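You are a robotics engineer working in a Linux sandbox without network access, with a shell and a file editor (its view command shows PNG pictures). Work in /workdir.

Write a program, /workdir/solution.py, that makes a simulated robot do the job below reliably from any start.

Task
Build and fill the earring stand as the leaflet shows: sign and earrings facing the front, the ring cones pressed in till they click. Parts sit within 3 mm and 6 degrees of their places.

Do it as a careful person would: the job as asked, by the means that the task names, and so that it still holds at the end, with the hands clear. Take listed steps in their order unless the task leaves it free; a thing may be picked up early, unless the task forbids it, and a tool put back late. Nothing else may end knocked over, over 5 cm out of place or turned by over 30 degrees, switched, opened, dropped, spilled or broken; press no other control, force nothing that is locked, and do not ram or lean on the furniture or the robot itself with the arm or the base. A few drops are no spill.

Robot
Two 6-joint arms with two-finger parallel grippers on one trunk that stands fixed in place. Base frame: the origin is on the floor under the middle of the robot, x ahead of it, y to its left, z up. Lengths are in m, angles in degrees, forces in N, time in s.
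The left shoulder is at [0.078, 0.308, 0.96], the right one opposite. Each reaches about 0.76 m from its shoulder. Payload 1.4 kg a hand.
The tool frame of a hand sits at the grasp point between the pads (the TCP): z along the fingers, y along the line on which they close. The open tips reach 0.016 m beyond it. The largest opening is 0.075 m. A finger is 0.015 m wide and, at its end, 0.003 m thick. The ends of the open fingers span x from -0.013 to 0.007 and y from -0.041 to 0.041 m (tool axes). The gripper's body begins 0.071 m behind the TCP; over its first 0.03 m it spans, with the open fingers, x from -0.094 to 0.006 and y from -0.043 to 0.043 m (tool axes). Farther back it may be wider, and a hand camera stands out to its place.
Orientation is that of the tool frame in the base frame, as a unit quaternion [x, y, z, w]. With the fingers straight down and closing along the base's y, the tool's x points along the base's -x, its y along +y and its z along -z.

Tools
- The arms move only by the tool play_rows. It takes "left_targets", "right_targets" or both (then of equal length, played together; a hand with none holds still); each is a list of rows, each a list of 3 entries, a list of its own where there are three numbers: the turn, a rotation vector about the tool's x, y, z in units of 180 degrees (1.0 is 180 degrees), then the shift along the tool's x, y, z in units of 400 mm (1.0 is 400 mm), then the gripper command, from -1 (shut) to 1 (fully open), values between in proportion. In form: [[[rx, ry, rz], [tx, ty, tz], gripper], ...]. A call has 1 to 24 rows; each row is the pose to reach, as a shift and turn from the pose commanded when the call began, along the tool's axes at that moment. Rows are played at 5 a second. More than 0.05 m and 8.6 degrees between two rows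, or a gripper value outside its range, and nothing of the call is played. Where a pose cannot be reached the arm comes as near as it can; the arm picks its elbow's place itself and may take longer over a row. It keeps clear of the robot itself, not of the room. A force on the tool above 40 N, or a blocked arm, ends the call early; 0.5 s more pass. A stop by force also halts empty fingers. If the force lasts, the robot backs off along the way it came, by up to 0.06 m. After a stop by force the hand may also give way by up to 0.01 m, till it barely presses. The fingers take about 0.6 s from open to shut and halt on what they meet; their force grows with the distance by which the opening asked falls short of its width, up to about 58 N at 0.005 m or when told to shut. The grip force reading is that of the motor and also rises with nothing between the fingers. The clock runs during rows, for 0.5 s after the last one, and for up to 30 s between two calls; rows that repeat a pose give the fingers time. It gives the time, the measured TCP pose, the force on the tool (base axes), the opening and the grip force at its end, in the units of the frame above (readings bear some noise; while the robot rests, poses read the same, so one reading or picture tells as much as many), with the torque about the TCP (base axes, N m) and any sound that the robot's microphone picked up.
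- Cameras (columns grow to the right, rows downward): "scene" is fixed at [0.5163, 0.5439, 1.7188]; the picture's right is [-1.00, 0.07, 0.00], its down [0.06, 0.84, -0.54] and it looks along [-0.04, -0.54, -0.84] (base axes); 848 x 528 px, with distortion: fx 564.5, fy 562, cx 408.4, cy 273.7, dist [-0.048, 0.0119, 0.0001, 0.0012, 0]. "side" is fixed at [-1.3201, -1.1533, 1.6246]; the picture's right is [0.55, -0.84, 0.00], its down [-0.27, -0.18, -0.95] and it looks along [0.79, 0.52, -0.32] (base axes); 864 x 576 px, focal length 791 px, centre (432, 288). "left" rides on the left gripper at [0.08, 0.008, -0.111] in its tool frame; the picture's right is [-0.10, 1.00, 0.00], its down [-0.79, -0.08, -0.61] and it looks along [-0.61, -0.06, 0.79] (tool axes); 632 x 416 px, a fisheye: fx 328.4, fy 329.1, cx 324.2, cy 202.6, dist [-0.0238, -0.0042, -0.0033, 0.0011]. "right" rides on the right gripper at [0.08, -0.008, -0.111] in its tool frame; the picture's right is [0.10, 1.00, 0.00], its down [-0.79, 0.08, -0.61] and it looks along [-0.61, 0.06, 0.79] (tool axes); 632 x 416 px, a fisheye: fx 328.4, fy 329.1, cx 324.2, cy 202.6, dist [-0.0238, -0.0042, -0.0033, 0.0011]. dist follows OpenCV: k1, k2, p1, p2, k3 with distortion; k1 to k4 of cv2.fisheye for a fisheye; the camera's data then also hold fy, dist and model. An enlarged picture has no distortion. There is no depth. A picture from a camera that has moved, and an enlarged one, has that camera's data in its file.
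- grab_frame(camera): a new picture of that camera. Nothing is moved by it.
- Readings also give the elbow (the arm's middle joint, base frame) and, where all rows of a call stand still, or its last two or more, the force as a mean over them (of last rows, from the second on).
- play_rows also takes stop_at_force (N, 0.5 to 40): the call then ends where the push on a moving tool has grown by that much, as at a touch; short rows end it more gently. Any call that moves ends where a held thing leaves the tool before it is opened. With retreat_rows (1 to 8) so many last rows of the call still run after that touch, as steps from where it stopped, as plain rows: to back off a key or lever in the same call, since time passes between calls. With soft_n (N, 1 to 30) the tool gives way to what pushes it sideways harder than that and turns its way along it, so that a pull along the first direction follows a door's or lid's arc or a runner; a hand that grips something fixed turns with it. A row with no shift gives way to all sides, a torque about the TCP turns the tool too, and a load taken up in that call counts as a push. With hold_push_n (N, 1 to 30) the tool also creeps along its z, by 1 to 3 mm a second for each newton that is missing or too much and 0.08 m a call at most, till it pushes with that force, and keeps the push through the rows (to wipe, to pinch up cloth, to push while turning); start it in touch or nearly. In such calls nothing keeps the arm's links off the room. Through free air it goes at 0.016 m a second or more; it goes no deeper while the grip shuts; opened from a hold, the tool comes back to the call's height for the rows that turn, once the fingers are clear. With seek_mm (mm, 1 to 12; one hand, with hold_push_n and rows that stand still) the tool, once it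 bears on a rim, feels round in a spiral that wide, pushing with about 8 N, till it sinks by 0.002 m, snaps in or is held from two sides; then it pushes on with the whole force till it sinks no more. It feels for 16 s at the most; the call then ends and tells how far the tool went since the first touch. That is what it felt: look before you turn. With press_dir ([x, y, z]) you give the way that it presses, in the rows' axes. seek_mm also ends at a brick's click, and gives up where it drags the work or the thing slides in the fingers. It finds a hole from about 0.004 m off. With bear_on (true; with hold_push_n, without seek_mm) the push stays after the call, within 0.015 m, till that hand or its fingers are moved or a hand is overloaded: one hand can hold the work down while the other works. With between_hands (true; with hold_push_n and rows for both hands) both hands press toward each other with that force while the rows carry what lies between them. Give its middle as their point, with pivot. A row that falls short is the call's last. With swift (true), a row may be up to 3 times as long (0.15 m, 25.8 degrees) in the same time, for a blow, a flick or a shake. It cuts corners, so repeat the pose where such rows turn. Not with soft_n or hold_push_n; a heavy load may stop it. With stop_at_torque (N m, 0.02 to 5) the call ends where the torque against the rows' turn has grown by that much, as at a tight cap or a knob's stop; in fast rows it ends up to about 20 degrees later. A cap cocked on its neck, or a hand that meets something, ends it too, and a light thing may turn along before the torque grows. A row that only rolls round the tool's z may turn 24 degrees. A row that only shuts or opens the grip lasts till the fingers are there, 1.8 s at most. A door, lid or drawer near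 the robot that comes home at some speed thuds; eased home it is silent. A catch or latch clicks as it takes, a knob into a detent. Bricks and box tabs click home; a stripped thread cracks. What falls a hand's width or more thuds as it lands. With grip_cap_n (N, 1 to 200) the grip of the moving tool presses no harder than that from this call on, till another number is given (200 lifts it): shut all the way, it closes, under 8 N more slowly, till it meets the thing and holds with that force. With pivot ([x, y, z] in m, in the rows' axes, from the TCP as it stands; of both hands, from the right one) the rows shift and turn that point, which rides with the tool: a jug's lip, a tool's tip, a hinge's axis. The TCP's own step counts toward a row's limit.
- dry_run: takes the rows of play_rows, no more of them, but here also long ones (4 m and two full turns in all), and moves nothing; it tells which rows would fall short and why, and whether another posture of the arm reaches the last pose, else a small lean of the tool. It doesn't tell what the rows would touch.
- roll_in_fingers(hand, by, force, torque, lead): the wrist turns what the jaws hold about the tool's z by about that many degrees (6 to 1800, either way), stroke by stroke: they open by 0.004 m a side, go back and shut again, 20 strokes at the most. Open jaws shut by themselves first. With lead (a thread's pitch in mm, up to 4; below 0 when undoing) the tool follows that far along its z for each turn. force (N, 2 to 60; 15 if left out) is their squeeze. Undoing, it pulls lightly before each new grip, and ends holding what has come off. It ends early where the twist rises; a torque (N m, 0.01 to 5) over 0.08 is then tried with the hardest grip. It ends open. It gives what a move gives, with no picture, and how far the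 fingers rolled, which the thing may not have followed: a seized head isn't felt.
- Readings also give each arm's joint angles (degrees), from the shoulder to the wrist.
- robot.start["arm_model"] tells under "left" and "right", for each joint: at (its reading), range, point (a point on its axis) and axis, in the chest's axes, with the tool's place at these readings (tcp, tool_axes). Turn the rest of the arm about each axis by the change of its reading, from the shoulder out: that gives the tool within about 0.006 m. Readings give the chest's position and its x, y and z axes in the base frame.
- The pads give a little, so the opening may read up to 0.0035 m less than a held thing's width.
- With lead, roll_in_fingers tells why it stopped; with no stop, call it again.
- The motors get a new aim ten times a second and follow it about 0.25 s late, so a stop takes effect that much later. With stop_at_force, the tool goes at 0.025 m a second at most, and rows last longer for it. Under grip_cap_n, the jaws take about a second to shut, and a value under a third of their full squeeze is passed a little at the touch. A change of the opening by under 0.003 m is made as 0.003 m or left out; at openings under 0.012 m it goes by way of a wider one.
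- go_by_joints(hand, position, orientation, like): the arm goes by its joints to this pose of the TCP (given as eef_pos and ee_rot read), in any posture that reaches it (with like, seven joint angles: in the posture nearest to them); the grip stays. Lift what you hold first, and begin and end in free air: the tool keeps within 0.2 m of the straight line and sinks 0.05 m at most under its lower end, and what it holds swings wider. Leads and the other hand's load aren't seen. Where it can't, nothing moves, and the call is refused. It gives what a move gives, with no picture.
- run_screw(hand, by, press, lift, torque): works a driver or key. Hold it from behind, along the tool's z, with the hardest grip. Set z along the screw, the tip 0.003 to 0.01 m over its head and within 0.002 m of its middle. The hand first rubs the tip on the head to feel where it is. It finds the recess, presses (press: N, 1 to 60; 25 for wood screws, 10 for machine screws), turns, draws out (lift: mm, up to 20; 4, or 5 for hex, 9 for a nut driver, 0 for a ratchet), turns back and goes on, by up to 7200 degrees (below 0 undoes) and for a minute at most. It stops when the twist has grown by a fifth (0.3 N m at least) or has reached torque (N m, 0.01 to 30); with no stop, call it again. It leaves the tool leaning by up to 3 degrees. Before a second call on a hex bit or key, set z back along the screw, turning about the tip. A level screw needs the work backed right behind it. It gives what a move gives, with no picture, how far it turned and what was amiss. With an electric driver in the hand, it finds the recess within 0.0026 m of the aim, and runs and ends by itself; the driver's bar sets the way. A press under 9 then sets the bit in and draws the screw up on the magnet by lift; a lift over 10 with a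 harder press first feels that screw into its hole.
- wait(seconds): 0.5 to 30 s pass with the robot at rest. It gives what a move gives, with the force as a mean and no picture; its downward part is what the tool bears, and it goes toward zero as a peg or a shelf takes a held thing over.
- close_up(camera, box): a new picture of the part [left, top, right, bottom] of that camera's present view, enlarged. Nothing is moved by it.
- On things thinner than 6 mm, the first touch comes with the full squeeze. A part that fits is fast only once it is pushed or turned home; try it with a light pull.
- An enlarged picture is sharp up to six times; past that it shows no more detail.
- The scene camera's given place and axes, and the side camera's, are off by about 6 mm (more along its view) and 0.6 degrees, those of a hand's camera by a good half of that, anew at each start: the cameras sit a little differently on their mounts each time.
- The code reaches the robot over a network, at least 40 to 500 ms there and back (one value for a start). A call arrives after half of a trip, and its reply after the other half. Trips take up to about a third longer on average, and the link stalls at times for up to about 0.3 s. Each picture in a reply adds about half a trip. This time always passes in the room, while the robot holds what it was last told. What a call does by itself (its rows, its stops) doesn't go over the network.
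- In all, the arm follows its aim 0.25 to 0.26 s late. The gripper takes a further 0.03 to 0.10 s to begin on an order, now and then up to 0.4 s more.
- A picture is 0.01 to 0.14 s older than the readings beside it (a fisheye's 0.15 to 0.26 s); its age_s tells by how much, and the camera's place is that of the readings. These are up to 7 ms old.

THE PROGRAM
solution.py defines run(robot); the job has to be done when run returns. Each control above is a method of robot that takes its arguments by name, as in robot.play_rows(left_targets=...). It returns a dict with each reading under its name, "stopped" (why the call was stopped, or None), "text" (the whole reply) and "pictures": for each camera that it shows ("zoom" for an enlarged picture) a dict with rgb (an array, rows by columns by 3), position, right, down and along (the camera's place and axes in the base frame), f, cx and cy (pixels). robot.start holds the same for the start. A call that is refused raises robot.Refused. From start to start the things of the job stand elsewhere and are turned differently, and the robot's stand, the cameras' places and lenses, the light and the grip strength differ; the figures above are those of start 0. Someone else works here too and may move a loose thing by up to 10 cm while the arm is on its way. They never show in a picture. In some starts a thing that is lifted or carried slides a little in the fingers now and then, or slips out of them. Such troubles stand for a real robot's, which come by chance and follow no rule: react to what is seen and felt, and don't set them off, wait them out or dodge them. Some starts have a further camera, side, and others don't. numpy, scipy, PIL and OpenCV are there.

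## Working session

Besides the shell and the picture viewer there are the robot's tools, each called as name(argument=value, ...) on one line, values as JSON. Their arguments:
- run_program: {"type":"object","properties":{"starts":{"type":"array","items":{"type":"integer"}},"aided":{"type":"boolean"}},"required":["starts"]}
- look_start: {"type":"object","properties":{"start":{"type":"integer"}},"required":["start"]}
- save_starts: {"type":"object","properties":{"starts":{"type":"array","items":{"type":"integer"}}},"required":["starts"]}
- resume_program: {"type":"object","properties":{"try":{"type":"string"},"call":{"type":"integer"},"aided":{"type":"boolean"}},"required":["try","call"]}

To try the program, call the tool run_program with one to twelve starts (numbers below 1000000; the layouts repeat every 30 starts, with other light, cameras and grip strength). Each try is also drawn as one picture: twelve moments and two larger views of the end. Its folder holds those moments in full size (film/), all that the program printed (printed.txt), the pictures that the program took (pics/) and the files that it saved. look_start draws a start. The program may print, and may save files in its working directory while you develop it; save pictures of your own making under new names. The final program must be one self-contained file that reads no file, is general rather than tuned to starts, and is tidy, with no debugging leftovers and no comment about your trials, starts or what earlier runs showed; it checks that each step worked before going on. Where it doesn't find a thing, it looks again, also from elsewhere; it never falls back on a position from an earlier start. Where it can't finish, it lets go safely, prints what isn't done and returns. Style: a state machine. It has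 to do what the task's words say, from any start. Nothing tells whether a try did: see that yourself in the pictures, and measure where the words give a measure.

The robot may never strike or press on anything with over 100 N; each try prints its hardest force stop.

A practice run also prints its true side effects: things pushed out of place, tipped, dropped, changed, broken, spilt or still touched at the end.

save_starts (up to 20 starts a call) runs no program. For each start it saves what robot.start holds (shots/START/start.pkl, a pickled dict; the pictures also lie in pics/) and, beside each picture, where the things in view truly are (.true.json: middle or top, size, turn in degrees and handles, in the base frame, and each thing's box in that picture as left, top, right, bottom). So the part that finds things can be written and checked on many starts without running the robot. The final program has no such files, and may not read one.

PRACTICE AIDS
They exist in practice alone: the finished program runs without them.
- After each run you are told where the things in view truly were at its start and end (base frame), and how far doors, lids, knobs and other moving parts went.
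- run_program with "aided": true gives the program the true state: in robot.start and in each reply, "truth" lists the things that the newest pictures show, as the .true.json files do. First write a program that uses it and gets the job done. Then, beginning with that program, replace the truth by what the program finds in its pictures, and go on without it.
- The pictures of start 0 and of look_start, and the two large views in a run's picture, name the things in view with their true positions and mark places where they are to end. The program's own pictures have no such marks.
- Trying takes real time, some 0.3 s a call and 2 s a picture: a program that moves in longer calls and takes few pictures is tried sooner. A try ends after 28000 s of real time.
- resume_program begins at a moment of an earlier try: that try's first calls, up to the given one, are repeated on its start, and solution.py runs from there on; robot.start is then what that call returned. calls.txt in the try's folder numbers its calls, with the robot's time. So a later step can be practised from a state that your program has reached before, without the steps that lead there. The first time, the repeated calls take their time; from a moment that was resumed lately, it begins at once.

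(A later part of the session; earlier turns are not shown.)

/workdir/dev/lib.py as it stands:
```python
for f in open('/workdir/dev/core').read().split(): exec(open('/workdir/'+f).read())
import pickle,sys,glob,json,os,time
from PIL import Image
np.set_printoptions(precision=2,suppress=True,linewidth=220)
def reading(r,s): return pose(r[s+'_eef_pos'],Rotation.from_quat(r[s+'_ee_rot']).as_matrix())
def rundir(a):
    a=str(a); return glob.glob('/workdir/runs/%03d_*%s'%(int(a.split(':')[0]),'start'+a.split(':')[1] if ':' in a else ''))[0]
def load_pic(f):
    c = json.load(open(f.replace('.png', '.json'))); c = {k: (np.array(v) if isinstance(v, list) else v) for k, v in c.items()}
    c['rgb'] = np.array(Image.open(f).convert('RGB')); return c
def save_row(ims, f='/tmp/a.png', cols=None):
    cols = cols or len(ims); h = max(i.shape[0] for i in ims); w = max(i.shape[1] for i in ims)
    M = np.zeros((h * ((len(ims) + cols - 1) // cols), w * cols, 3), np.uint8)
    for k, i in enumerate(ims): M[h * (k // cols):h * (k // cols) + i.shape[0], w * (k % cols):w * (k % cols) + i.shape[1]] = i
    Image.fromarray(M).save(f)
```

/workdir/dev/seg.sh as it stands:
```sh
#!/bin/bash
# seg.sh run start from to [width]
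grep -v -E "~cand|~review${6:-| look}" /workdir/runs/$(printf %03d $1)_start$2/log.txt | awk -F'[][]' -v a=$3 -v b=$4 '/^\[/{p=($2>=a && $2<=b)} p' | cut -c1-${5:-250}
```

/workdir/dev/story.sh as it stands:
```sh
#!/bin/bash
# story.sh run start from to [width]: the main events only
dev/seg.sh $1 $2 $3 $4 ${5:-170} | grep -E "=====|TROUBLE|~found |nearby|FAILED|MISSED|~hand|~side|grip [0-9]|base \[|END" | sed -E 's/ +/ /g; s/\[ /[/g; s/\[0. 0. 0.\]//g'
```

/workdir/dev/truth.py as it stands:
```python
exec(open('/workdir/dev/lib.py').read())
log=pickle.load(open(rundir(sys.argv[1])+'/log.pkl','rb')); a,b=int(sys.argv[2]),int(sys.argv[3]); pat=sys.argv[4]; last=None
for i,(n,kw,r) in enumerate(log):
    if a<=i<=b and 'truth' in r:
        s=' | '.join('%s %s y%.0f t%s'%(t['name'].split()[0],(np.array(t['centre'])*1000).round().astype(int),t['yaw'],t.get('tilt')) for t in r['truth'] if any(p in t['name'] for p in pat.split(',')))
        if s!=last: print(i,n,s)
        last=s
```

```bash
cd /workdir && python3 dev/events.py 33 500 | grep -E "MOVED" | grep -v cheek | head; for s in 203 207 209; do echo "-- $s"; dev/story.sh 33 $s 0 400 130 | grep -E "found|nearby|TROUBLE|===== (park|plan|draw)" | head -12; done; dev/story.sh 32 193 0 200 130 | grep -E "found|nearby|TROUBLE|===== (park|plan|draw)" | head -12
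```

```text
   528 MOVED red earring card [0.582, -0.439, 0.783] -> [0.465, -0.129, 0.879] -90.0 8
   403 MOVED slotted card rail [0.394, 0.016, 0.794] -> [0.466, 0.016, 0.854] 90.0 3
   656 MOVED red earring card [0.582, -0.439, 0.783] -> [0.469, -0.129, 0.879] -90.0 7
   380 MOVED slotted card rail [0.392, 0.025, 0.794] -> [0.425, 0.026, 0.826] -90.0 5
   380 MOVED slotted card rail [0.392, 0.025, 0.794] -> [0.462, 0.027, 0.857] -90.0 5
   363 MOVED slotted card rail [0.396, -0.047, 0.795] -> [0.434, -0.049, 0.823] -90.0 0
   363 MOVED slotted card rail [0.396, -0.047, 0.795] -> [0.472, -0.049, 0.85] -90.0 1
   518 MOVED red earring card [0.482, -0.389, 0.783] -> [0.474, -0.112, 0.879] -90.0 9
   371 MOVED slotted card rail [0.431, 0.043, 0.822] -> [0.465, 0.044, 0.854] -89.0 3
   371 MOVED slotted card rail [0.431, 0.043, 0.822] -> [0.428, 0.043, 0.824] -89.0 3
-- 203
[18] ~found rail 99.91 [369. -121. 761.] [-2. -0. 164.] 
[18] ~found rail 95.90 [387. 178. 761.] [-2. 0. 169.] 
[18] ~found rail 55.69 [439. -417. 758.] [14. -16. 99.] 
[18] ===== park rail right [0. -0.34 -0.94] [366.2 -253.9 751.3] [0. 0. 21.]
[22] ~nearby 115 rail 86.22 [369. -121. 761.] [-2. 0. 164.] 
[44] ===== park rail left [0. -0.34 -0.94] [424.4 421.2 739.3] [0. 0. 21.]
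[48] ~nearby 99 rail 101.18 [387. 178. 761.] [-0. -0. 169.] 
[73] ===== draw_base base right [0.42 0. -0.91] [420. 20. 770.3] [-10. -113.2 8. ]
[78] ~nearby 91 base 91.27 [525. -3. 761.] [-0. 0. -0.] 
[204] ~nearby 99 rail 100.09 [366. -256. 762.] [0. 0. -0.] 
[209] ~nearby -0 rail 84.34 [366. -256. 762.]  
[209] TROUBLE the rail lies otherwise than it did  
-- 207
[19] ~found rail 94.17 [313. -74. 763.] [0. -1. 16.] 
[19] ~found rail 91.26 [321. 207. 763.] [0. -1. 0.] 
[34] ~found rail 121.82 [395. -472. 751.] [1. -1. 92.] 
[34] ===== park rail right [0. 0.34 -0.94] [347.9 -307.9 753.5] [0. 0. 21.]
[39] ~nearby 119 rail 107.20 [313. -73. 764.] [0. -2. 16.] 
[60] ===== park rail left [0. -0.34 -0.94] [377.1 367.1 741.5] [0. 0. 21.]
[64] ~nearby 112 rail 113.91 [320. 207. 763.] [-0. -0. 0.] 
[69] ~nearby 52 rail 120.34 [305. 195. 764.] [-0. -0. 3.] 
[69] TROUBLE the rail lies otherwise than it did  
[69] ===== park rail right [0. 0.34 -0.94] [302.9 -307.9 753.5] [0. 0. 21.]
[74] ~nearby 117 rail 106.62 [309. 133. 764.] [0. -2. 3.] 
[96] ===== draw_base base right [0.42 0. -0.91] [420.1 -24.8 772.5] [-10. -113.2 8. ]
-- 209
[18] ~found rail 118.16 [370. 1. 763.] [-0. -1. -0.] 
[18] ~found rail 97.23 [367. 265. 763.] [0. -1. -0.] 
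[18] ~found rail 55.19 [426. -426. 747.] [68. 72. -66.] 
[18] ===== park rail right [0. 0.34 -0.94] [361.1 -274.6 752.6] [0. 0. 21.]
[23] ~nearby 98 rail 98.94 [370. 0. 763.] [0. -0. -0.] 
[44] ===== park rail left [0. -0.34 -0.94] [424.8 425.1 740.6] [0. 0. 21.]
[48] ~nearby 115 rail 103.66 [367. 265. 763.] [0. -1. -0.] 
[70] ===== draw_base base right [0.42 0. -0.91] [420. 20. 771.6] [-10. -113.2 8. ]
[75] ~nearby 78 base 78.28 [523. -0. 762.] [-0. 0. -0.] 
[195] ~nearby 84 rail 84.75 [362. -275. 764.] [-0. 0. -1.] 
[200] ~nearby -0 rail 74.89 [361. -274. 764.] [-1. -0. -2.] 
[200] TROUBLE the rail lies otherwise than it did  
[17] ~found rail 116.36 [367. 57. 764.] [-1. 1. 179.] 
[17] ~found rail 96.68 [374. -208. 763.] [-0. -1. -1.] 
[17] ~found rail 82.29 [346. 325. 764.] [0. -1. 20.] 
[17] ===== park rail right [0. -0.34 -0.94] [414.1 -368.6 740.5] [0. 0. 21.]
[24] ~nearby -9 rail 79.62 [397. 48. 765.] [-2. -6. 177.] 
[24] TROUBLE the rail lies otherwise than it did  
[24] ===== park rail right [0. -0.34 -0.94] [414.1 -368.6 740.5] [0. 40. 21.]
[27] ~nearby 48 rail 49.08 [408. 77. 765.] [-1. 1. 177.] 
[57] ===== park rail right [0. -0.34 -0.94] [413.5 -418.6 740.5] [0. 0. 21.]
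[61] ~nearby 113 rail 113.69 [374. -209. 763.] [-0. 0. 179.] 
[88] ===== draw_base base left [0.42 0. -0.91] [420.3 44.4 771.5] [-10. 113.2 8. ]
[92] ~nearby 87 base 86.93 [519. 55. 762.] [-0. 0. -1.] 
```

```bash
cd /workdir && python3 dev/truth.py 33:207 58 76 rail; python3 dev/truth.py 32:193 15 30 rail; dev/seg.sh 33 203 200 215 150 NONE | sed -E 's/ +/ /g; s/\[ /[/g';  dev/seg.sh 33 209 192 206 150 NONE | sed -E 's/ +/ /g; s/\[ /[/g'
```

```text
58 play_rows slotted [320 215 763] y-90 t0 | slotted [ 347 -300  763] y90 t0 | slotted [ 394 -464  751] y-178 t0
65 play_rows slotted [308 141 763] y-87 t0 | slotted [ 347 -300  763] y90 t0 | slotted [ 394 -464  751] y-178 t0
15 grab_frame slotted [350 318 763] y110 t0 | slotted [375  50 763] y-90 t0 | slotted [ 385 -215  763] y-90 t0
20 play_rows slotted [350 318 763] y110 t0 | slotted [415  73 763] y-92 t0 | slotted [ 385 -215  763] y-90 t0
[204] look043 r 0.69/1150 cam 6.4 0.3 rail 0.80/324 moved 1.4 0.2 0.5s
[204] ~nearby 99 rail 100.09 [366. -256. 762.] [0. 0. -0.] 
[209] look044 r 0.40/927 cam 1.1 0.2 rail 0.04/370 moved 0.3 0.2 1.9s
[209] ~nearby -0 rail 84.34 [366. -256. 762.] [0. 0. 0.] 
[209] TROUBLE the rail lies otherwise than it did [0. 0. 0.] [0. 0. 0.]
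[209] ===== fit_in rail right [0. 0.5 -0.87] [467.3 21.2 837.7] [0. 0. 21.]
[213] look045 r 0.70/1559 cam 0.8 0.8 rail 0.76/361 moved 2.0 0.2 0.6s
[213] ~nearby 99 rail 99.48 [443. -244. 762.] [1. 0. -177.] 
[195] look041 r 0.72/869 cam 2.6 0.5 rail 0.84/267 moved 0.3 0.1 0.4s
[195] ~nearby 84 rail 84.75 [362. -275. 764.] [-0. 0. -1.] 
[200] look042 r 0.38/882 cam 1.0 0.1 rail 0.10/454 moved 0.7 0.6 1.6s
[200] ~nearby -0 rail 74.89 [361. -274. 764.] [-1. -0. -2.] 
[200] TROUBLE the rail lies otherwise than it did [0. 0. 0.] [0. 0. 0.]
[200] ===== fit_in rail right [0. 0.5 -0.87] [464.2 20.5 838.7] [0. 0. 21.]
[203] look043 r 0.72/1268 cam 1.6 0.3 rail 0.85/352 moved 0.2 0.4 0.2s
[203] ~nearby 113 rail 114.39 [432. -276. 763.] [-0. -0. -10.] 
[206] look044 r 0.73/1209 cam 0.5 0.1 rail 0.84/456 moved 0.5 0.6 0.2s
[206] hover [1.2 -1.1 -0.9] [-0. 0.9 -0.3]
```

```bash
cd /workdir && ls runs/026_start83/ | head -20; ls runs/026_start83/pics | tail -30 | tr '\n' ' '; grep -n -A12 "left the tool" runs/026_start83/log.txt | cut -c1-120
```

```text
calls.txt
film
film.png
log.pkl
log.txt
look001.jpg
look001.pkl
look002.jpg
look002.pkl
look003.jpg
look003.pkl
look004.jpg
look004.pkl
look005.jpg
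look005.pkl
look006.jpg
look006.pkl
look007.jpg
look007.pkl
look008.jpg
869_right.json 869_right.png 871_right.json 871_right.png 874_left.json 874_left.png 876_left.json 876_left.png 878_left.json 878_left.png 883_right.json 883_right.png 885_right.json 885_right.png 888_left.json 888_left.png 890_left.json 890_left.png 893_right.json 893_right.png 895_right.json 895_right.png 897_right.json 897_right.png 900_left.json 900_left.png 902_left.json 902_left.png 905_left.json 905_left.png 473:[712]    TROUBLE the left arm fell short: stopped in row 8 (left hand): the held thing left the tool; the commanded 
474-[718]      look144 r 0.68/715 cam 1.6 0.5  0.1s
475-[720]      look145 r 0.66/618 cam 3.3 0.3  0.1s
476-[723]      look146 l 0.71/696 cam 1.0 0.3  0.1s
477-[725]      look147 l 0.71/596 cam 0.3 0.3  0.1s
478-[725]       ~review base 0.65 [433.  16. 764.] [-0. -0. -1.] 0.65/1302 ev 363
479-[725]       ~review sign 0.68 [510.  16. 930.] [ 0.  1. -1.] 0.68/102 ev 30
480-[725]       ~review cheek 0.65 [453. -82. 849.] [-0. -0. -1.] 0.65/103 ev 36
481-[725]       ~review cheek 0.75 [456. 114. 848.] [-0. -0. -1.] 0.75/89 ev 44
482-[725]       ~review ring cone 0.44 [583. 305. 793.] [-0. -0.  0.] 0.44/8 ev 0
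483-[725]       ~review card 0.70 [476. -46. 880.] [-0. -1. -1.] 0.70/18 ev 7
484-[725]       ~review card 0.77 [477.  77. 879.] [ 0. -1. -0.] 0.77/18 ev 9
485-[725]       ~review card 0.64 [477.  14. 880.] [ 0. -1. -0.] 0.64/17 ev 6
```

```bash
cd /workdir; cat dev/core; wc -l src/*.py; cat dev/mk.sh; cat src/dev.py | head -80; cat dev/e11.py
```

```text
src/a_base.py src/b_shapes.py src/c_vision.py src/c_finder.py src/d_arm.py src/e_bench.py src/f_job.py
   143 src/a_base.py
   249 src/b_shapes.py
   146 src/b_shapes_dev.py
    86 src/c_finder.py
   279 src/c_vision.py
   185 src/d_arm.py
    20 src/d_screen.py
    64 src/dev.py
    19 src/devview.py
   509 src/e_bench.py
    30 src/exp_arm.py
   575 src/f_job.py
  2305 total
#!/bin/bash
# usage: mk.sh part... ; concatenates into solution.py
cd /workdir; cat "$@" > solution.py; python3 -m py_compile solution.py && python3 -m pyflakes solution.py 2>/dev/null; echo built $(wc -l < solution.py)


import pickle, time, traceback
from PIL import Image
np.set_printoptions(precision=2, suppress=True, linewidth=200)
class Rec:
    """Development wrapper: logs every call and reply."""
    def __init__(self, robot):
        self._r = robot; self.start = robot.start; self.Refused = robot.Refused
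        self.log = [('start', {}, self._slim(robot.start))]
    def _slim(self, r):
        d = {k: v for k, v in r.items() if k != 'pictures'}
        d['pictures'] = {c: {k: v for k, v in p.items() if k != 'rgb'} for c, p in r.get('pictures', {}).items()}
        return d
    def __getattr__(self, name):
        f = getattr(self._r, name)
        def g(**kw):
            r = f(**kw)
            self.log.append((name, kw, self._slim(r)))
            return r
        return g
    def save(self):
        pickle.dump(self.log, open('log.pkl', 'wb'))
LOG = []; LOOKS = [0]; REC = [None]
def dlog(*a):
    LOG.append('[%d] ' % (len(REC[0].log) - 1) + ' '.join(str(x) for x in a)); open('log.txt', 'a').write(LOG[-1] + '\n')
def draw_fit(fit, scale=1.0):
    out = []; k = 0
    for m in fit.marks:
        im = np.clip(255 * (m.view.rgb / 255) ** 0.7, 0, 255).astype(np.uint8)
        n = len(m.edge); w = fit.weight[0][k:k + n]; p = m.pixels + m.normal * (fit.target[0] - fit.miss)[k:k + n, None]; k += n
        for q, ww in zip(p, w):
            cv2.circle(im, tuple((q * 16).astype(int).tolist()), 16, (0, 255, 0) if ww > 0.25 else (255, 0, 255), -1, cv2.LINE_AA, 4)
        out.append(im)
    h = max(i.shape[0] for i in out)
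    return np.hstack([np.pad(i, ((0, h - i.shape[0]), (0, 0), (0, 0))) for i in out])
_look = Bench.look
def look(self, arm, focus, doubts=None, *a, **kw):
    before = arm.tool; t = time.process_time(); was = {b: b.local for b in doubts or {}}
    try: return _look(self, arm, focus, doubts, *a, **kw)
    finally:
        LOOKS[0] += 1; f = self.fit
        Image.fromarray(draw_fit(f)).save('look%03d.jpg' % LOOKS[0], quality=88)
        pickle.dump(dict(views=[{k: v for k, v in vars(x).items() if k not in ('rgb', 'tone')} for x in f.sights[0].views], call=len(REC[0].log) - 1, camera=arm.camera.frame, mount=arm.mount, width=arm.width,
            tray=self.tray.frame, parts=[(p.name, p.frame, p.colour, p is arm.load) for p in self.parts]), open('look%03d.pkl' % LOOKS[0], 'wb'))
        dlog('     look%03d' % LOOKS[0], arm.side[0], '%.2f/%d' % f.agreement(), 'cam %.1f %.1f' % tuple(gap(arm.tool, before) / (MM, DEG)),
             ' '.join('%s %.2f/%d moved %.1f %.1f' % (getattr(b, 'name', 'tray'), *f.agreement(b), *(gap(b.local, was[b]) / (MM, DEG))) for b in was), '%.1fs' % (time.process_time() - t))
Bench.look = look
def bnote(self, what, value, body, fit):
    fr = body.frame
    dlog('      ~' + what, getattr(body, 'name', ''), '%.2f' % value, (apply(fr, np.mean(body.shape.bounds, 0)) / MM).round(), (rotvec(fr) / DEG).round(), '' if fit is None else '%.2f/%d ev %.0f' % (*fit.agreement(), fit.evidence))
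Bench.note = bnote
Hands.note = lambda self, what, error: dlog('  ', what, (error[:3] / MM).round(1), (error[3:] / DEG).round(1))
def run(robot):
    robot = REC[0] = Rec(robot)
    try: experiment(robot)
    except Exception:
        dlog(traceback.format_exc()); print(traceback.format_exc().strip().split("\n")[-1][-200:])
        robot.wait(seconds=1.0); robot.grab_frame(camera='scene'); robot.grab_frame(camera='left'); robot.grab_frame(camera='right')
    robot.save()
def true_near(part):
    tr=[r for n,k,r in REC[0].log if 'truth' in r][-1]['truth']; c=apply(part.frame,np.mean(part.shape.bounds,0))
    if not tr: return None
    t=min(tr,key=lambda t:np.linalg.norm(np.array(t['centre'])-c)); return t['name'],t['centre'],t['yaw'],t.get('tilt')
Job.PATIENCE=5
def experiment(robot):
    job=Job(robot); job.run(); dlog('END',[s.name for s in job.seats if not s.part]); dlog([c.colour for c in job.bench.cards])
```

```bash
cd /workdir; cat src/a_base.py src/b_shapes.py
```

```text
import math
from collections import namedtuple
from dataclasses import dataclass
from functools import cached_property, lru_cache
from itertools import product

import cv2
import numpy as np
from scipy.spatial import ConvexHull
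from scipy.spatial.transform import Rotation

MM = 0.001
DEG = math.pi / 180
EX, EY, EZ = np.eye(3)


def rot(vector):
    return cv2.Rodrigues(np.asarray(vector, float))[0]


def rotvec(matrix):
    sine = np.array([matrix[2, 1] - matrix[1, 2], matrix[0, 2] - matrix[2, 0], matrix[1, 0] - matrix[0, 1]]) / 2
    angle = math.atan2(np.linalg.norm(sine), (np.trace(matrix[:3, :3]) - 1) / 2)
    return sine / np.sinc(angle / math.pi) if angle < 3 else Rotation.from_matrix(matrix[:3, :3]).as_rotvec()


def pose(position=(0, 0, 0), rotation=None):
    result = np.eye(4)
    result[:3, 3] = position
    if rotation is not None:
        result[:3, :3] = rotation
    return result


def inv(frame):
    return pose(-frame[:3, :3].T @ frame[:3, 3], frame[:3, :3].T)


def apply(frame, points):
    return np.asarray(points, float) @ frame[:3, :3].T + frame[:3, 3]


def shifted(frame, shift):
    return pose(frame[:3, 3] + shift, frame[:3, :3])


def blend(a, b, share):
    turn = rotvec(b[:3, :3] @ a[:3, :3].T)
    return pose(a[:3, 3] + share * (b[:3, 3] - a[:3, 3]), rot(share * turn) @ a[:3, :3])


def difference(a, b):
    """The shift and the turn that take pose b to pose a."""
    return np.r_[a[:3, 3] - b[:3, 3], rotvec(a[:3, :3] @ b[:3, :3].T)]


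def gap(a, b):
    """Distance and angle between two poses."""
    return np.linalg.norm(difference(a, b).reshape(2, 3), axis=1)


def hand_turn(yaw=0.0, lean=0.0, tip=0.0):
    """Fingers down, turned about the vertical, leaned about the closing line and tipped sideways (degrees)."""
    return rot(EZ * yaw * DEG) @ rot(EX * tip * DEG) @ rot(-EY * lean * DEG) @ np.diag([-1.0, 1.0, -1.0])


def raised(frame, height):
    return shifted(frame, height * MM * EZ)


def at(x=0.0, y=0.0, z=0.0, rotation=None):
    """A pose from millimetres."""
    return pose(np.array([x, y, z]) * MM, rotation)


def turned(degrees, axis=EZ):
    return rot(axis * degrees * DEG)


class Trouble(Exception):
    """A step did not work out."""


class Moved(Trouble):
    """A part has been found in another pose than the plan counted on."""


class Chain:
    """Kinematics of one arm, from the robot's own arm model."""

    JOINTS = [0, 1, 3, 4, 5, 6]
    BENT_ELBOW = 28 * DEG

    def __init__(self, model, chest):
        self.zero = np.array(model["at"])[self.JOINTS] * DEG
        self.limits = np.array(model["range"])[self.JOINTS].T * DEG
        self.limits[0, 2] = self.BENT_ELBOW
        self.points = apply(chest, np.array(model["point"])[self.JOINTS])
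        axes = np.array(model["axis"])[self.JOINTS] @ chest[:3, :3].T
        self.axes = axes / np.linalg.norm(axes, axis=1, keepdims=True)
        tool = Rotation.from_matrix(np.array(model["tool_axes"]).T).as_matrix()
        self.tool = chest @ pose(model["tcp"], tool)

    def jacobian(self, angles):
        """The tool's pose, and how each joint shifts and turns it."""
        rotation, origin = np.eye(3), np.zeros(3)
        points, axes = np.empty((6, 3)), np.empty((6, 3))
        for i in range(6):
            points[i], axes[i] = rotation @ self.points[i] + origin, rotation @ self.axes[i]
            rotation = rotation @ rot(self.axes[i] * (angles[i] - self.zero[i]))
            origin = points[i] - rotation @ self.points[i]
        tool = pose(origin, rotation) @ self.tool
        return tool, np.vstack([np.cross(axes, tool[:3, 3] - points).T, axes.T])

    def forward(self, angles):
        return self.jacobian(angles)[0]

    def solve(self, target, seed):
        """Joint angles that bring the tool to a pose or near it; of the joints' ranges only the elbow's is kept."""
        angles = np.array(seed, float)
        for _ in range(25):
            tool, jacobian = self.jacobian(angles)
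            error = difference(target, tool)
            if np.abs(error).max() < 1e-5:
                break
            step = np.linalg.solve(jacobian.T @ jacobian + 2e-5 * np.eye(6), jacobian.T @ error)
            if angles[2] <= self.BENT_ELBOW and step[2] < 0:
                jacobian[:, 2] = 0
                step = np.linalg.solve(jacobian.T @ jacobian + 2e-5 * np.eye(6), jacobian.T @ error)
            angles += step * min(1.0, 0.4 / (np.abs(step).max() + 1e-9))
            angles[2] = max(angles[2], self.BENT_ELBOW)
        return (angles + math.pi) % (2 * math.pi) - math.pi

    def posture(self, target):
        """The joint angles for a pose, with the elbow up."""
        bearing = math.atan2(*(target[:3, 3] - self.points[0])[1::-1])
        seed = np.array([bearing, 15 * DEG, 110 * DEG, 35 * DEG, 90 * DEG, 0])
        seed[5] = rotvec(inv(self.forward(seed)) @ target)[2]
        return self.solve(target, seed)

    def margin(self, angles):
        """How far the nearest joint is from its end; an elbow that is nearly straight counts as nearer."""
        return np.minimum((angles - self.limits[0]) / [1, 1, 4.5, 1, 1, 1], self.limits[1] - angles).min()


# ---------------------------------------------------------------- the kit's shapes (mm)


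class Shape:
    """Straight edges to look for, and boxes that hide what lies behind them. Built in mm."""

    hides_itself = True

    def __init__(self):
        self.edges, self.dark, self.boxes = np.zeros((0, 2, 3)), np.zeros((0, 3)), []

    def outline(self, eye):
        return self.edges, self.dark

    def lines(self, starts, ends, dark=0.0):
        self.edges = np.concatenate([self.edges, np.stack([starts, ends], 1) * MM])
        self.dark = np.concatenate([self.dark, np.broadcast_to(dark, (len(starts), 3))])
        return self

    def solid(self, low, high):
        self.boxes.append(((np.array(low) + 0.04) * MM, (np.array(high) - 0.04) * MM))
        return self

    def chain(self, corners):
        corners = np.array(corners, float)
        return self.lines(corners[:-1], corners[1:])

    def prism(self, corners, depth):
        corners = np.array(corners, float)
        following = np.roll(corners, -1, 0)
        return self.lines(corners, following).lines(corners + depth, following + depth).lines(corners, corners + depth)

    def block(self, x0, x1, y0, y1, z0, z1):
        self.prism([(x0, y0, z0), (x1, y0, z0), (x1, y1, z0), (x0, y1, z0)], (z1 - z0) * EZ)
        return self.solid((x0, y0, z0), (x1, y1, z1))

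    def opening(self, corners):
        """The rim of a dark slot or hole."""
        corners = np.array(corners, float)
        following = np.roll(corners, -1, 0)
        return self.lines(corners, following, corners.mean(0) - (corners + following) / 2)

    def slot(self, x, y, z, half_x, half_y):
        return self.opening([(x + i * half_x, y + j * half_y, z) for i, j in ((-1, -1), (1, -1), (1, 1), (-1, 1))])

    def board(self, along, half, tops, bottoms):
        """A board cut in steps. tops and bottoms alternate places along it with the heights between them."""
        across = np.abs(np.cross(along, EZ)) * half
        sides = [[(side[i + j], side[i + 1]) for i in range(0, len(side) - 1, 2) for j in (0, 2)]
                 for side in (tops, bottoms)]
        self.prism([s * along + z * EZ - across for s, z in sides[0] + sides[1][::-1]], 2 * across)
        cuts = sorted(set(tops[::2] + bottoms[::2]))
        for start, end in zip(cuts, cuts[1:]):
            top, bottom = (side[2 * np.searchsorted(side[::2], (start + end) / 2) - 1] for side in (tops, bottoms))
            self.solid(start * along - across + bottom * EZ, end * along + across + top * EZ)
        return self

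    @cached_property
    def bounds(self):
        boxes = np.array(self.boxes)
        return boxes[:, 0].min(0), boxes[:, 1].max(0)

    @cached_property
    def points(self):
        return np.concatenate([box_points(low, high, 7 * MM) for low, high in self.boxes])

    def distance(self, points, limit):
        """How near the points come to the shape, up to a limit; below zero inside it."""
        low, high = self.bounds
        points = points[((points > low - limit) & (points < high + limit)).all(1)]
        if not len(points):
            return limit
        boxes = np.array(self.boxes)
        outside = np.maximum(boxes[:, 0] - points[:, None], points[:, None] - boxes[:, 1])
        return min(limit, (np.linalg.norm(np.maximum(outside, 0), axis=2) + np.minimum(outside.max(2), 0)).min())


def box_points(low, high, pitch):
    """Points all over a box's surface."""
    axes = [np.linspace(a, b, max(2, math.ceil((b - a) / pitch) + 1)) for a, b in zip(low, high)]
    grid = np.stack(np.meshgrid(*axes), -1).reshape(-1, 3)
    return grid[(np.isclose(grid, low) | np.isclose(grid, high)).any(1)]


def circle(x, y, z, radius, count=16):
    angles = np.arange(count) * 2 * math.pi / count
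    radius = radius * (1 + (math.pi / count) ** 2 / 3)
    return np.column_stack([x + radius * np.cos(angles), y + radius * np.sin(angles), np.full(count, z)])


class Turned(Shape):
    """A turned part, given by (height, radius) pairs; its outline depends on the eye's place."""

    hides_itself = False

    def __init__(self, profile):
        super().__init__()
        self.profile = np.array(profile, float)
        heights = np.linspace(0, self.profile[-1, 0], 6)
        for low, high in zip(heights, heights[1:]):
            radius = 0.9 * np.interp(low, *self.profile.T)
            self.solid((-radius, -radius, low), (radius, radius, high))

    def outline(self, eye):
        eye = eye / MM
        bearing, distance = math.atan2(eye[1], eye[0]), math.hypot(eye[0], eye[1])
        edges = []
        for (z0, r0), (z1, r1) in zip(self.profile, self.profile[1:]):
            cosine = (r0 + (r1 - r0) * (eye[2] - z0) / (z1 - z0)) / distance
            width = math.acos(np.clip(cosine, -1, 1))
            if abs(cosine) < 1:
                for angle in (bearing - width, bearing + width):
                    edges.append([(r * math.cos(angle), r * math.sin(angle), z) for z, r in ((z0, r0), (z1, r1))])
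        z, radius = self.profile[0]
        arc = [(radius * math.cos(a), radius * math.sin(a), z) for a in bearing + np.linspace(-1.4, 1.4, 11)]
        edges += zip(arc, arc[1:])
        return np.array(edges) * MM, np.zeros((len(edges), 3))


CHEEK_X, CHEEK_Y, TAB_DEPTH = -49, 98, 14
STEPS = [(17, 22), (55, 50), (93, 78)]
STEP_NOTCH, RAIL_NOTCH, RAIL_HEIGHT, RAIL_HALF = 6, 5, 22, 112.8
FORK, FORK_DEPTH, SIGN_NOTCH = (126, 165), 18, 12
CARD_PITCH, CARD_DEPTH = 62, 11
HOLE_X, HOLE_Y, PEG = -72, 85, 11
BASE_HEIGHT, HOLDER_HEIGHT, TRAY_HEIGHT, TABLE_HEIGHT = 19, 15, 12, 740
STRIPS_X, STRIPS_Y = (-52.2, 2.8, 57.8), (-339, -267, -195)


def notched(half, width, depth):
    """The lower side of a board that is notched where it crosses the two cheeks."""
    return [-half, 0, -CHEEK_Y - width, depth, -CHEEK_Y + width, 0, CHEEK_Y - width, depth, CHEEK_Y + width, 0, half]


def base_shape():
    shape = Shape().block(-95, 95, -125, 125, -BASE_HEIGHT, 0)
    for side in (-1, 1):
        shape.slot(15, side * CHEEK_Y, 0, 40.3, 3.3).opening(circle(HOLE_X, side * HOLE_Y, 0, 5.4))
    return shape


def cheek_shape():
    tops = [0]
    for (middle, height), end in zip(STEPS, (36, 74, 108)):
        tops += [height, middle - 8.5, height - STEP_NOTCH, middle + 8.5, height, end]
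    tops += [FORK[1], FORK[0] - 3, FORK[1] - FORK_DEPTH, FORK[0] + 3, FORK[1], 140]
    return Shape().board(EX, 2.9, tops, [0, 0, 24, -TAB_DEPTH, 104, 0, 140])


def rail_shape():
    shape = Shape().board(EY, 7.95, [-RAIL_HALF, RAIL_HEIGHT, RAIL_HALF], notched(RAIL_HALF, 3.7, RAIL_NOTCH))
    for place in (-1, 0, 1):
        shape.slot(0, place * CARD_PITCH, RAIL_HEIGHT, 1.3, 22.6)
    return shape


def card_shape():
    shape = Shape().solid((-1, -22, 0), (1, 22, 56)).chain([(-1, -19, 56), (-1, 19, 56)])
    return shape.chain([(-1, y, z) for y, z in ((-22, 53), (-22, 3), (-20, 0), (20, 0), (22, 3), (22, 53))])


def tray_shape():
    """The tray with what is fixed to it: strips for the cards and the sign, a holder for cheeks and cones."""
    shape = Shape().solid((-207, -400, -100), (122, 400, -2))
    for inset in (0, 5):
        x0, x1, y = -207 + inset, 122 - inset, 400 - inset
        shape.chain([(x0, -y, -1.7), (x1, -y, -1.7), (x1, y, -1.7), (x0, y, -1.7), (x0, -y, -1.7)])
    for x in STRIPS_X:
        shape.block(x - 8.1, x + 8.1, -369, -165, 0, HOLDER_HEIGHT)
        for y in STRIPS_Y:
            shape.slot(x, y, HOLDER_HEIGHT, 1.4, 23.1)
    return shape.block(-62.2, 73, 170, 325, 0, HOLDER_HEIGHT).block(-92, 88, 345, 365.3, 0, 13)


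BASE, CHEEK, RAIL, CARD, TRAY = base_shape(), cheek_shape(), rail_shape(), card_shape(), tray_shape()
SIGN = Shape().board(EY, 2.4, [-115, 41.8, 115], notched(115, 3.5, SIGN_NOTCH))
CONE = Turned([(0, 13), (15, 13), (50, 3.1)])
TABLE = Shape().solid((-235, -900, -200), (600, 900, -TRAY_HEIGHT)).solid((170, -400, 0), (400, 400, 250))
TRUNK = Shape().solid((-90, -435, 760), (172, 435, 850)).solid((-45, -45, 850), (45, 45, 1700))
TRUNK.solid((20, 250, 850), (135, 365, 1250)).solid((20, -365, 850), (135, -250, 1250))


# ---------------------------------------------------------------- the hand's shape (mm, tool axes)

FINGER_BACK = np.array([(16, -4.5), (-17, -34), (-39, -61), (-47, -95), (-60, -96)])
FINGER_THICKNESS = np.array([(16, 1.6), (10, 3.1), (-13, 7.1), (-50, 23), (-60, 24)])
FINGER_FRONT = 6.5
PALM = [((-97, -44, -86), (7, 44, -58)), ((-74, -29, -185), (-16, 29, -86)), ((66, -24, -134), (98, 24, -102)),
        ((-16, -14, -150), (80, 14, -120))]
PALM_POINTS = np.concatenate([box_points(*box, pitch) for box, pitch in zip(PALM, (6, 11, 8, 11))]) * MM


def finger_section(z):
    """Where a finger's back lies, and how thick the finger is, at a place along it."""
    return [np.interp(-z, -table[:, 0], table[:, 1]) for table in (FINGER_BACK, FINGER_THICKNESS)]


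@lru_cache(maxsize=None)
def finger_points(opening):
    points = []
    for z in range(16, -57, -4):
        back, thickness = finger_section(z)
        for x in np.linspace(FINGER_FRONT, back, 2 + int((FINGER_FRONT - back) / 4)):
            points += [(x, opening / 2, z), (x, opening / 2 + thickness, z)]
    return np.concatenate([points, np.array(points) * [1, -1, 1]]) * MM


@lru_cache(maxsize=None)
def hand_shape(opening):
    shape = Shape()
    for low, high in PALM:
        shape.solid(low, high)
    for z in range(4, -57, -12):
        back, thickness = finger_section(z)
        for y in (opening / 2, -opening / 2 - thickness):
            shape.solid((back, y, z), (FINGER_FRONT, y + thickness, z + 12))
    return shape


def finger_outlines(opening):
    """The edges of the fingers that the hand's own camera sees against the background."""
    shape = Shape()
    for side in (1, -1):
        for edge in ([(6.5, 1.8, 15), (6.5, 3.1, 10), (6.5, 7.1, -13), (6.5, 20.6, -45)],
                     [(-5.4, 0.2, 15), (-16.1, 0.15, 3), (-34, 1.3, -17), (-45, 2.5, -26)]):
            shape.chain((np.array(edge) + EY * opening / 2) * [1, side, 1])
    return shape


def hand_screen(tool_in_camera, opening):
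    """A test for points (in the camera's frame) that the camera's own gripper hides."""
    fingers = finger_points(round(opening))
    pieces = [box_points((-97, -50, -86), (8, 50, -56), 200) * MM]
    for side in (1, -1):
        finger = fingers[side * fingers[:, 1] >= 0]
        pieces += [finger[finger[:, 2] > -17 * MM], finger[finger[:, 2] < -11 * MM]]
    hulls = [ConvexHull(apply(tool_in_camera, points)).equations for points in pieces]

    def screen(points):
        result = np.zeros(len(points), bool)
        for planes in hulls:
            rate = points @ planes[:, :3].T + 1e-12
            share = (1.3 * MM - planes[:, 3]) / rate
            result |= np.where(rate < 0, share, 0).max(1) < np.where(rate > 0, share, 1).min(1)
        return result

    return screen
```

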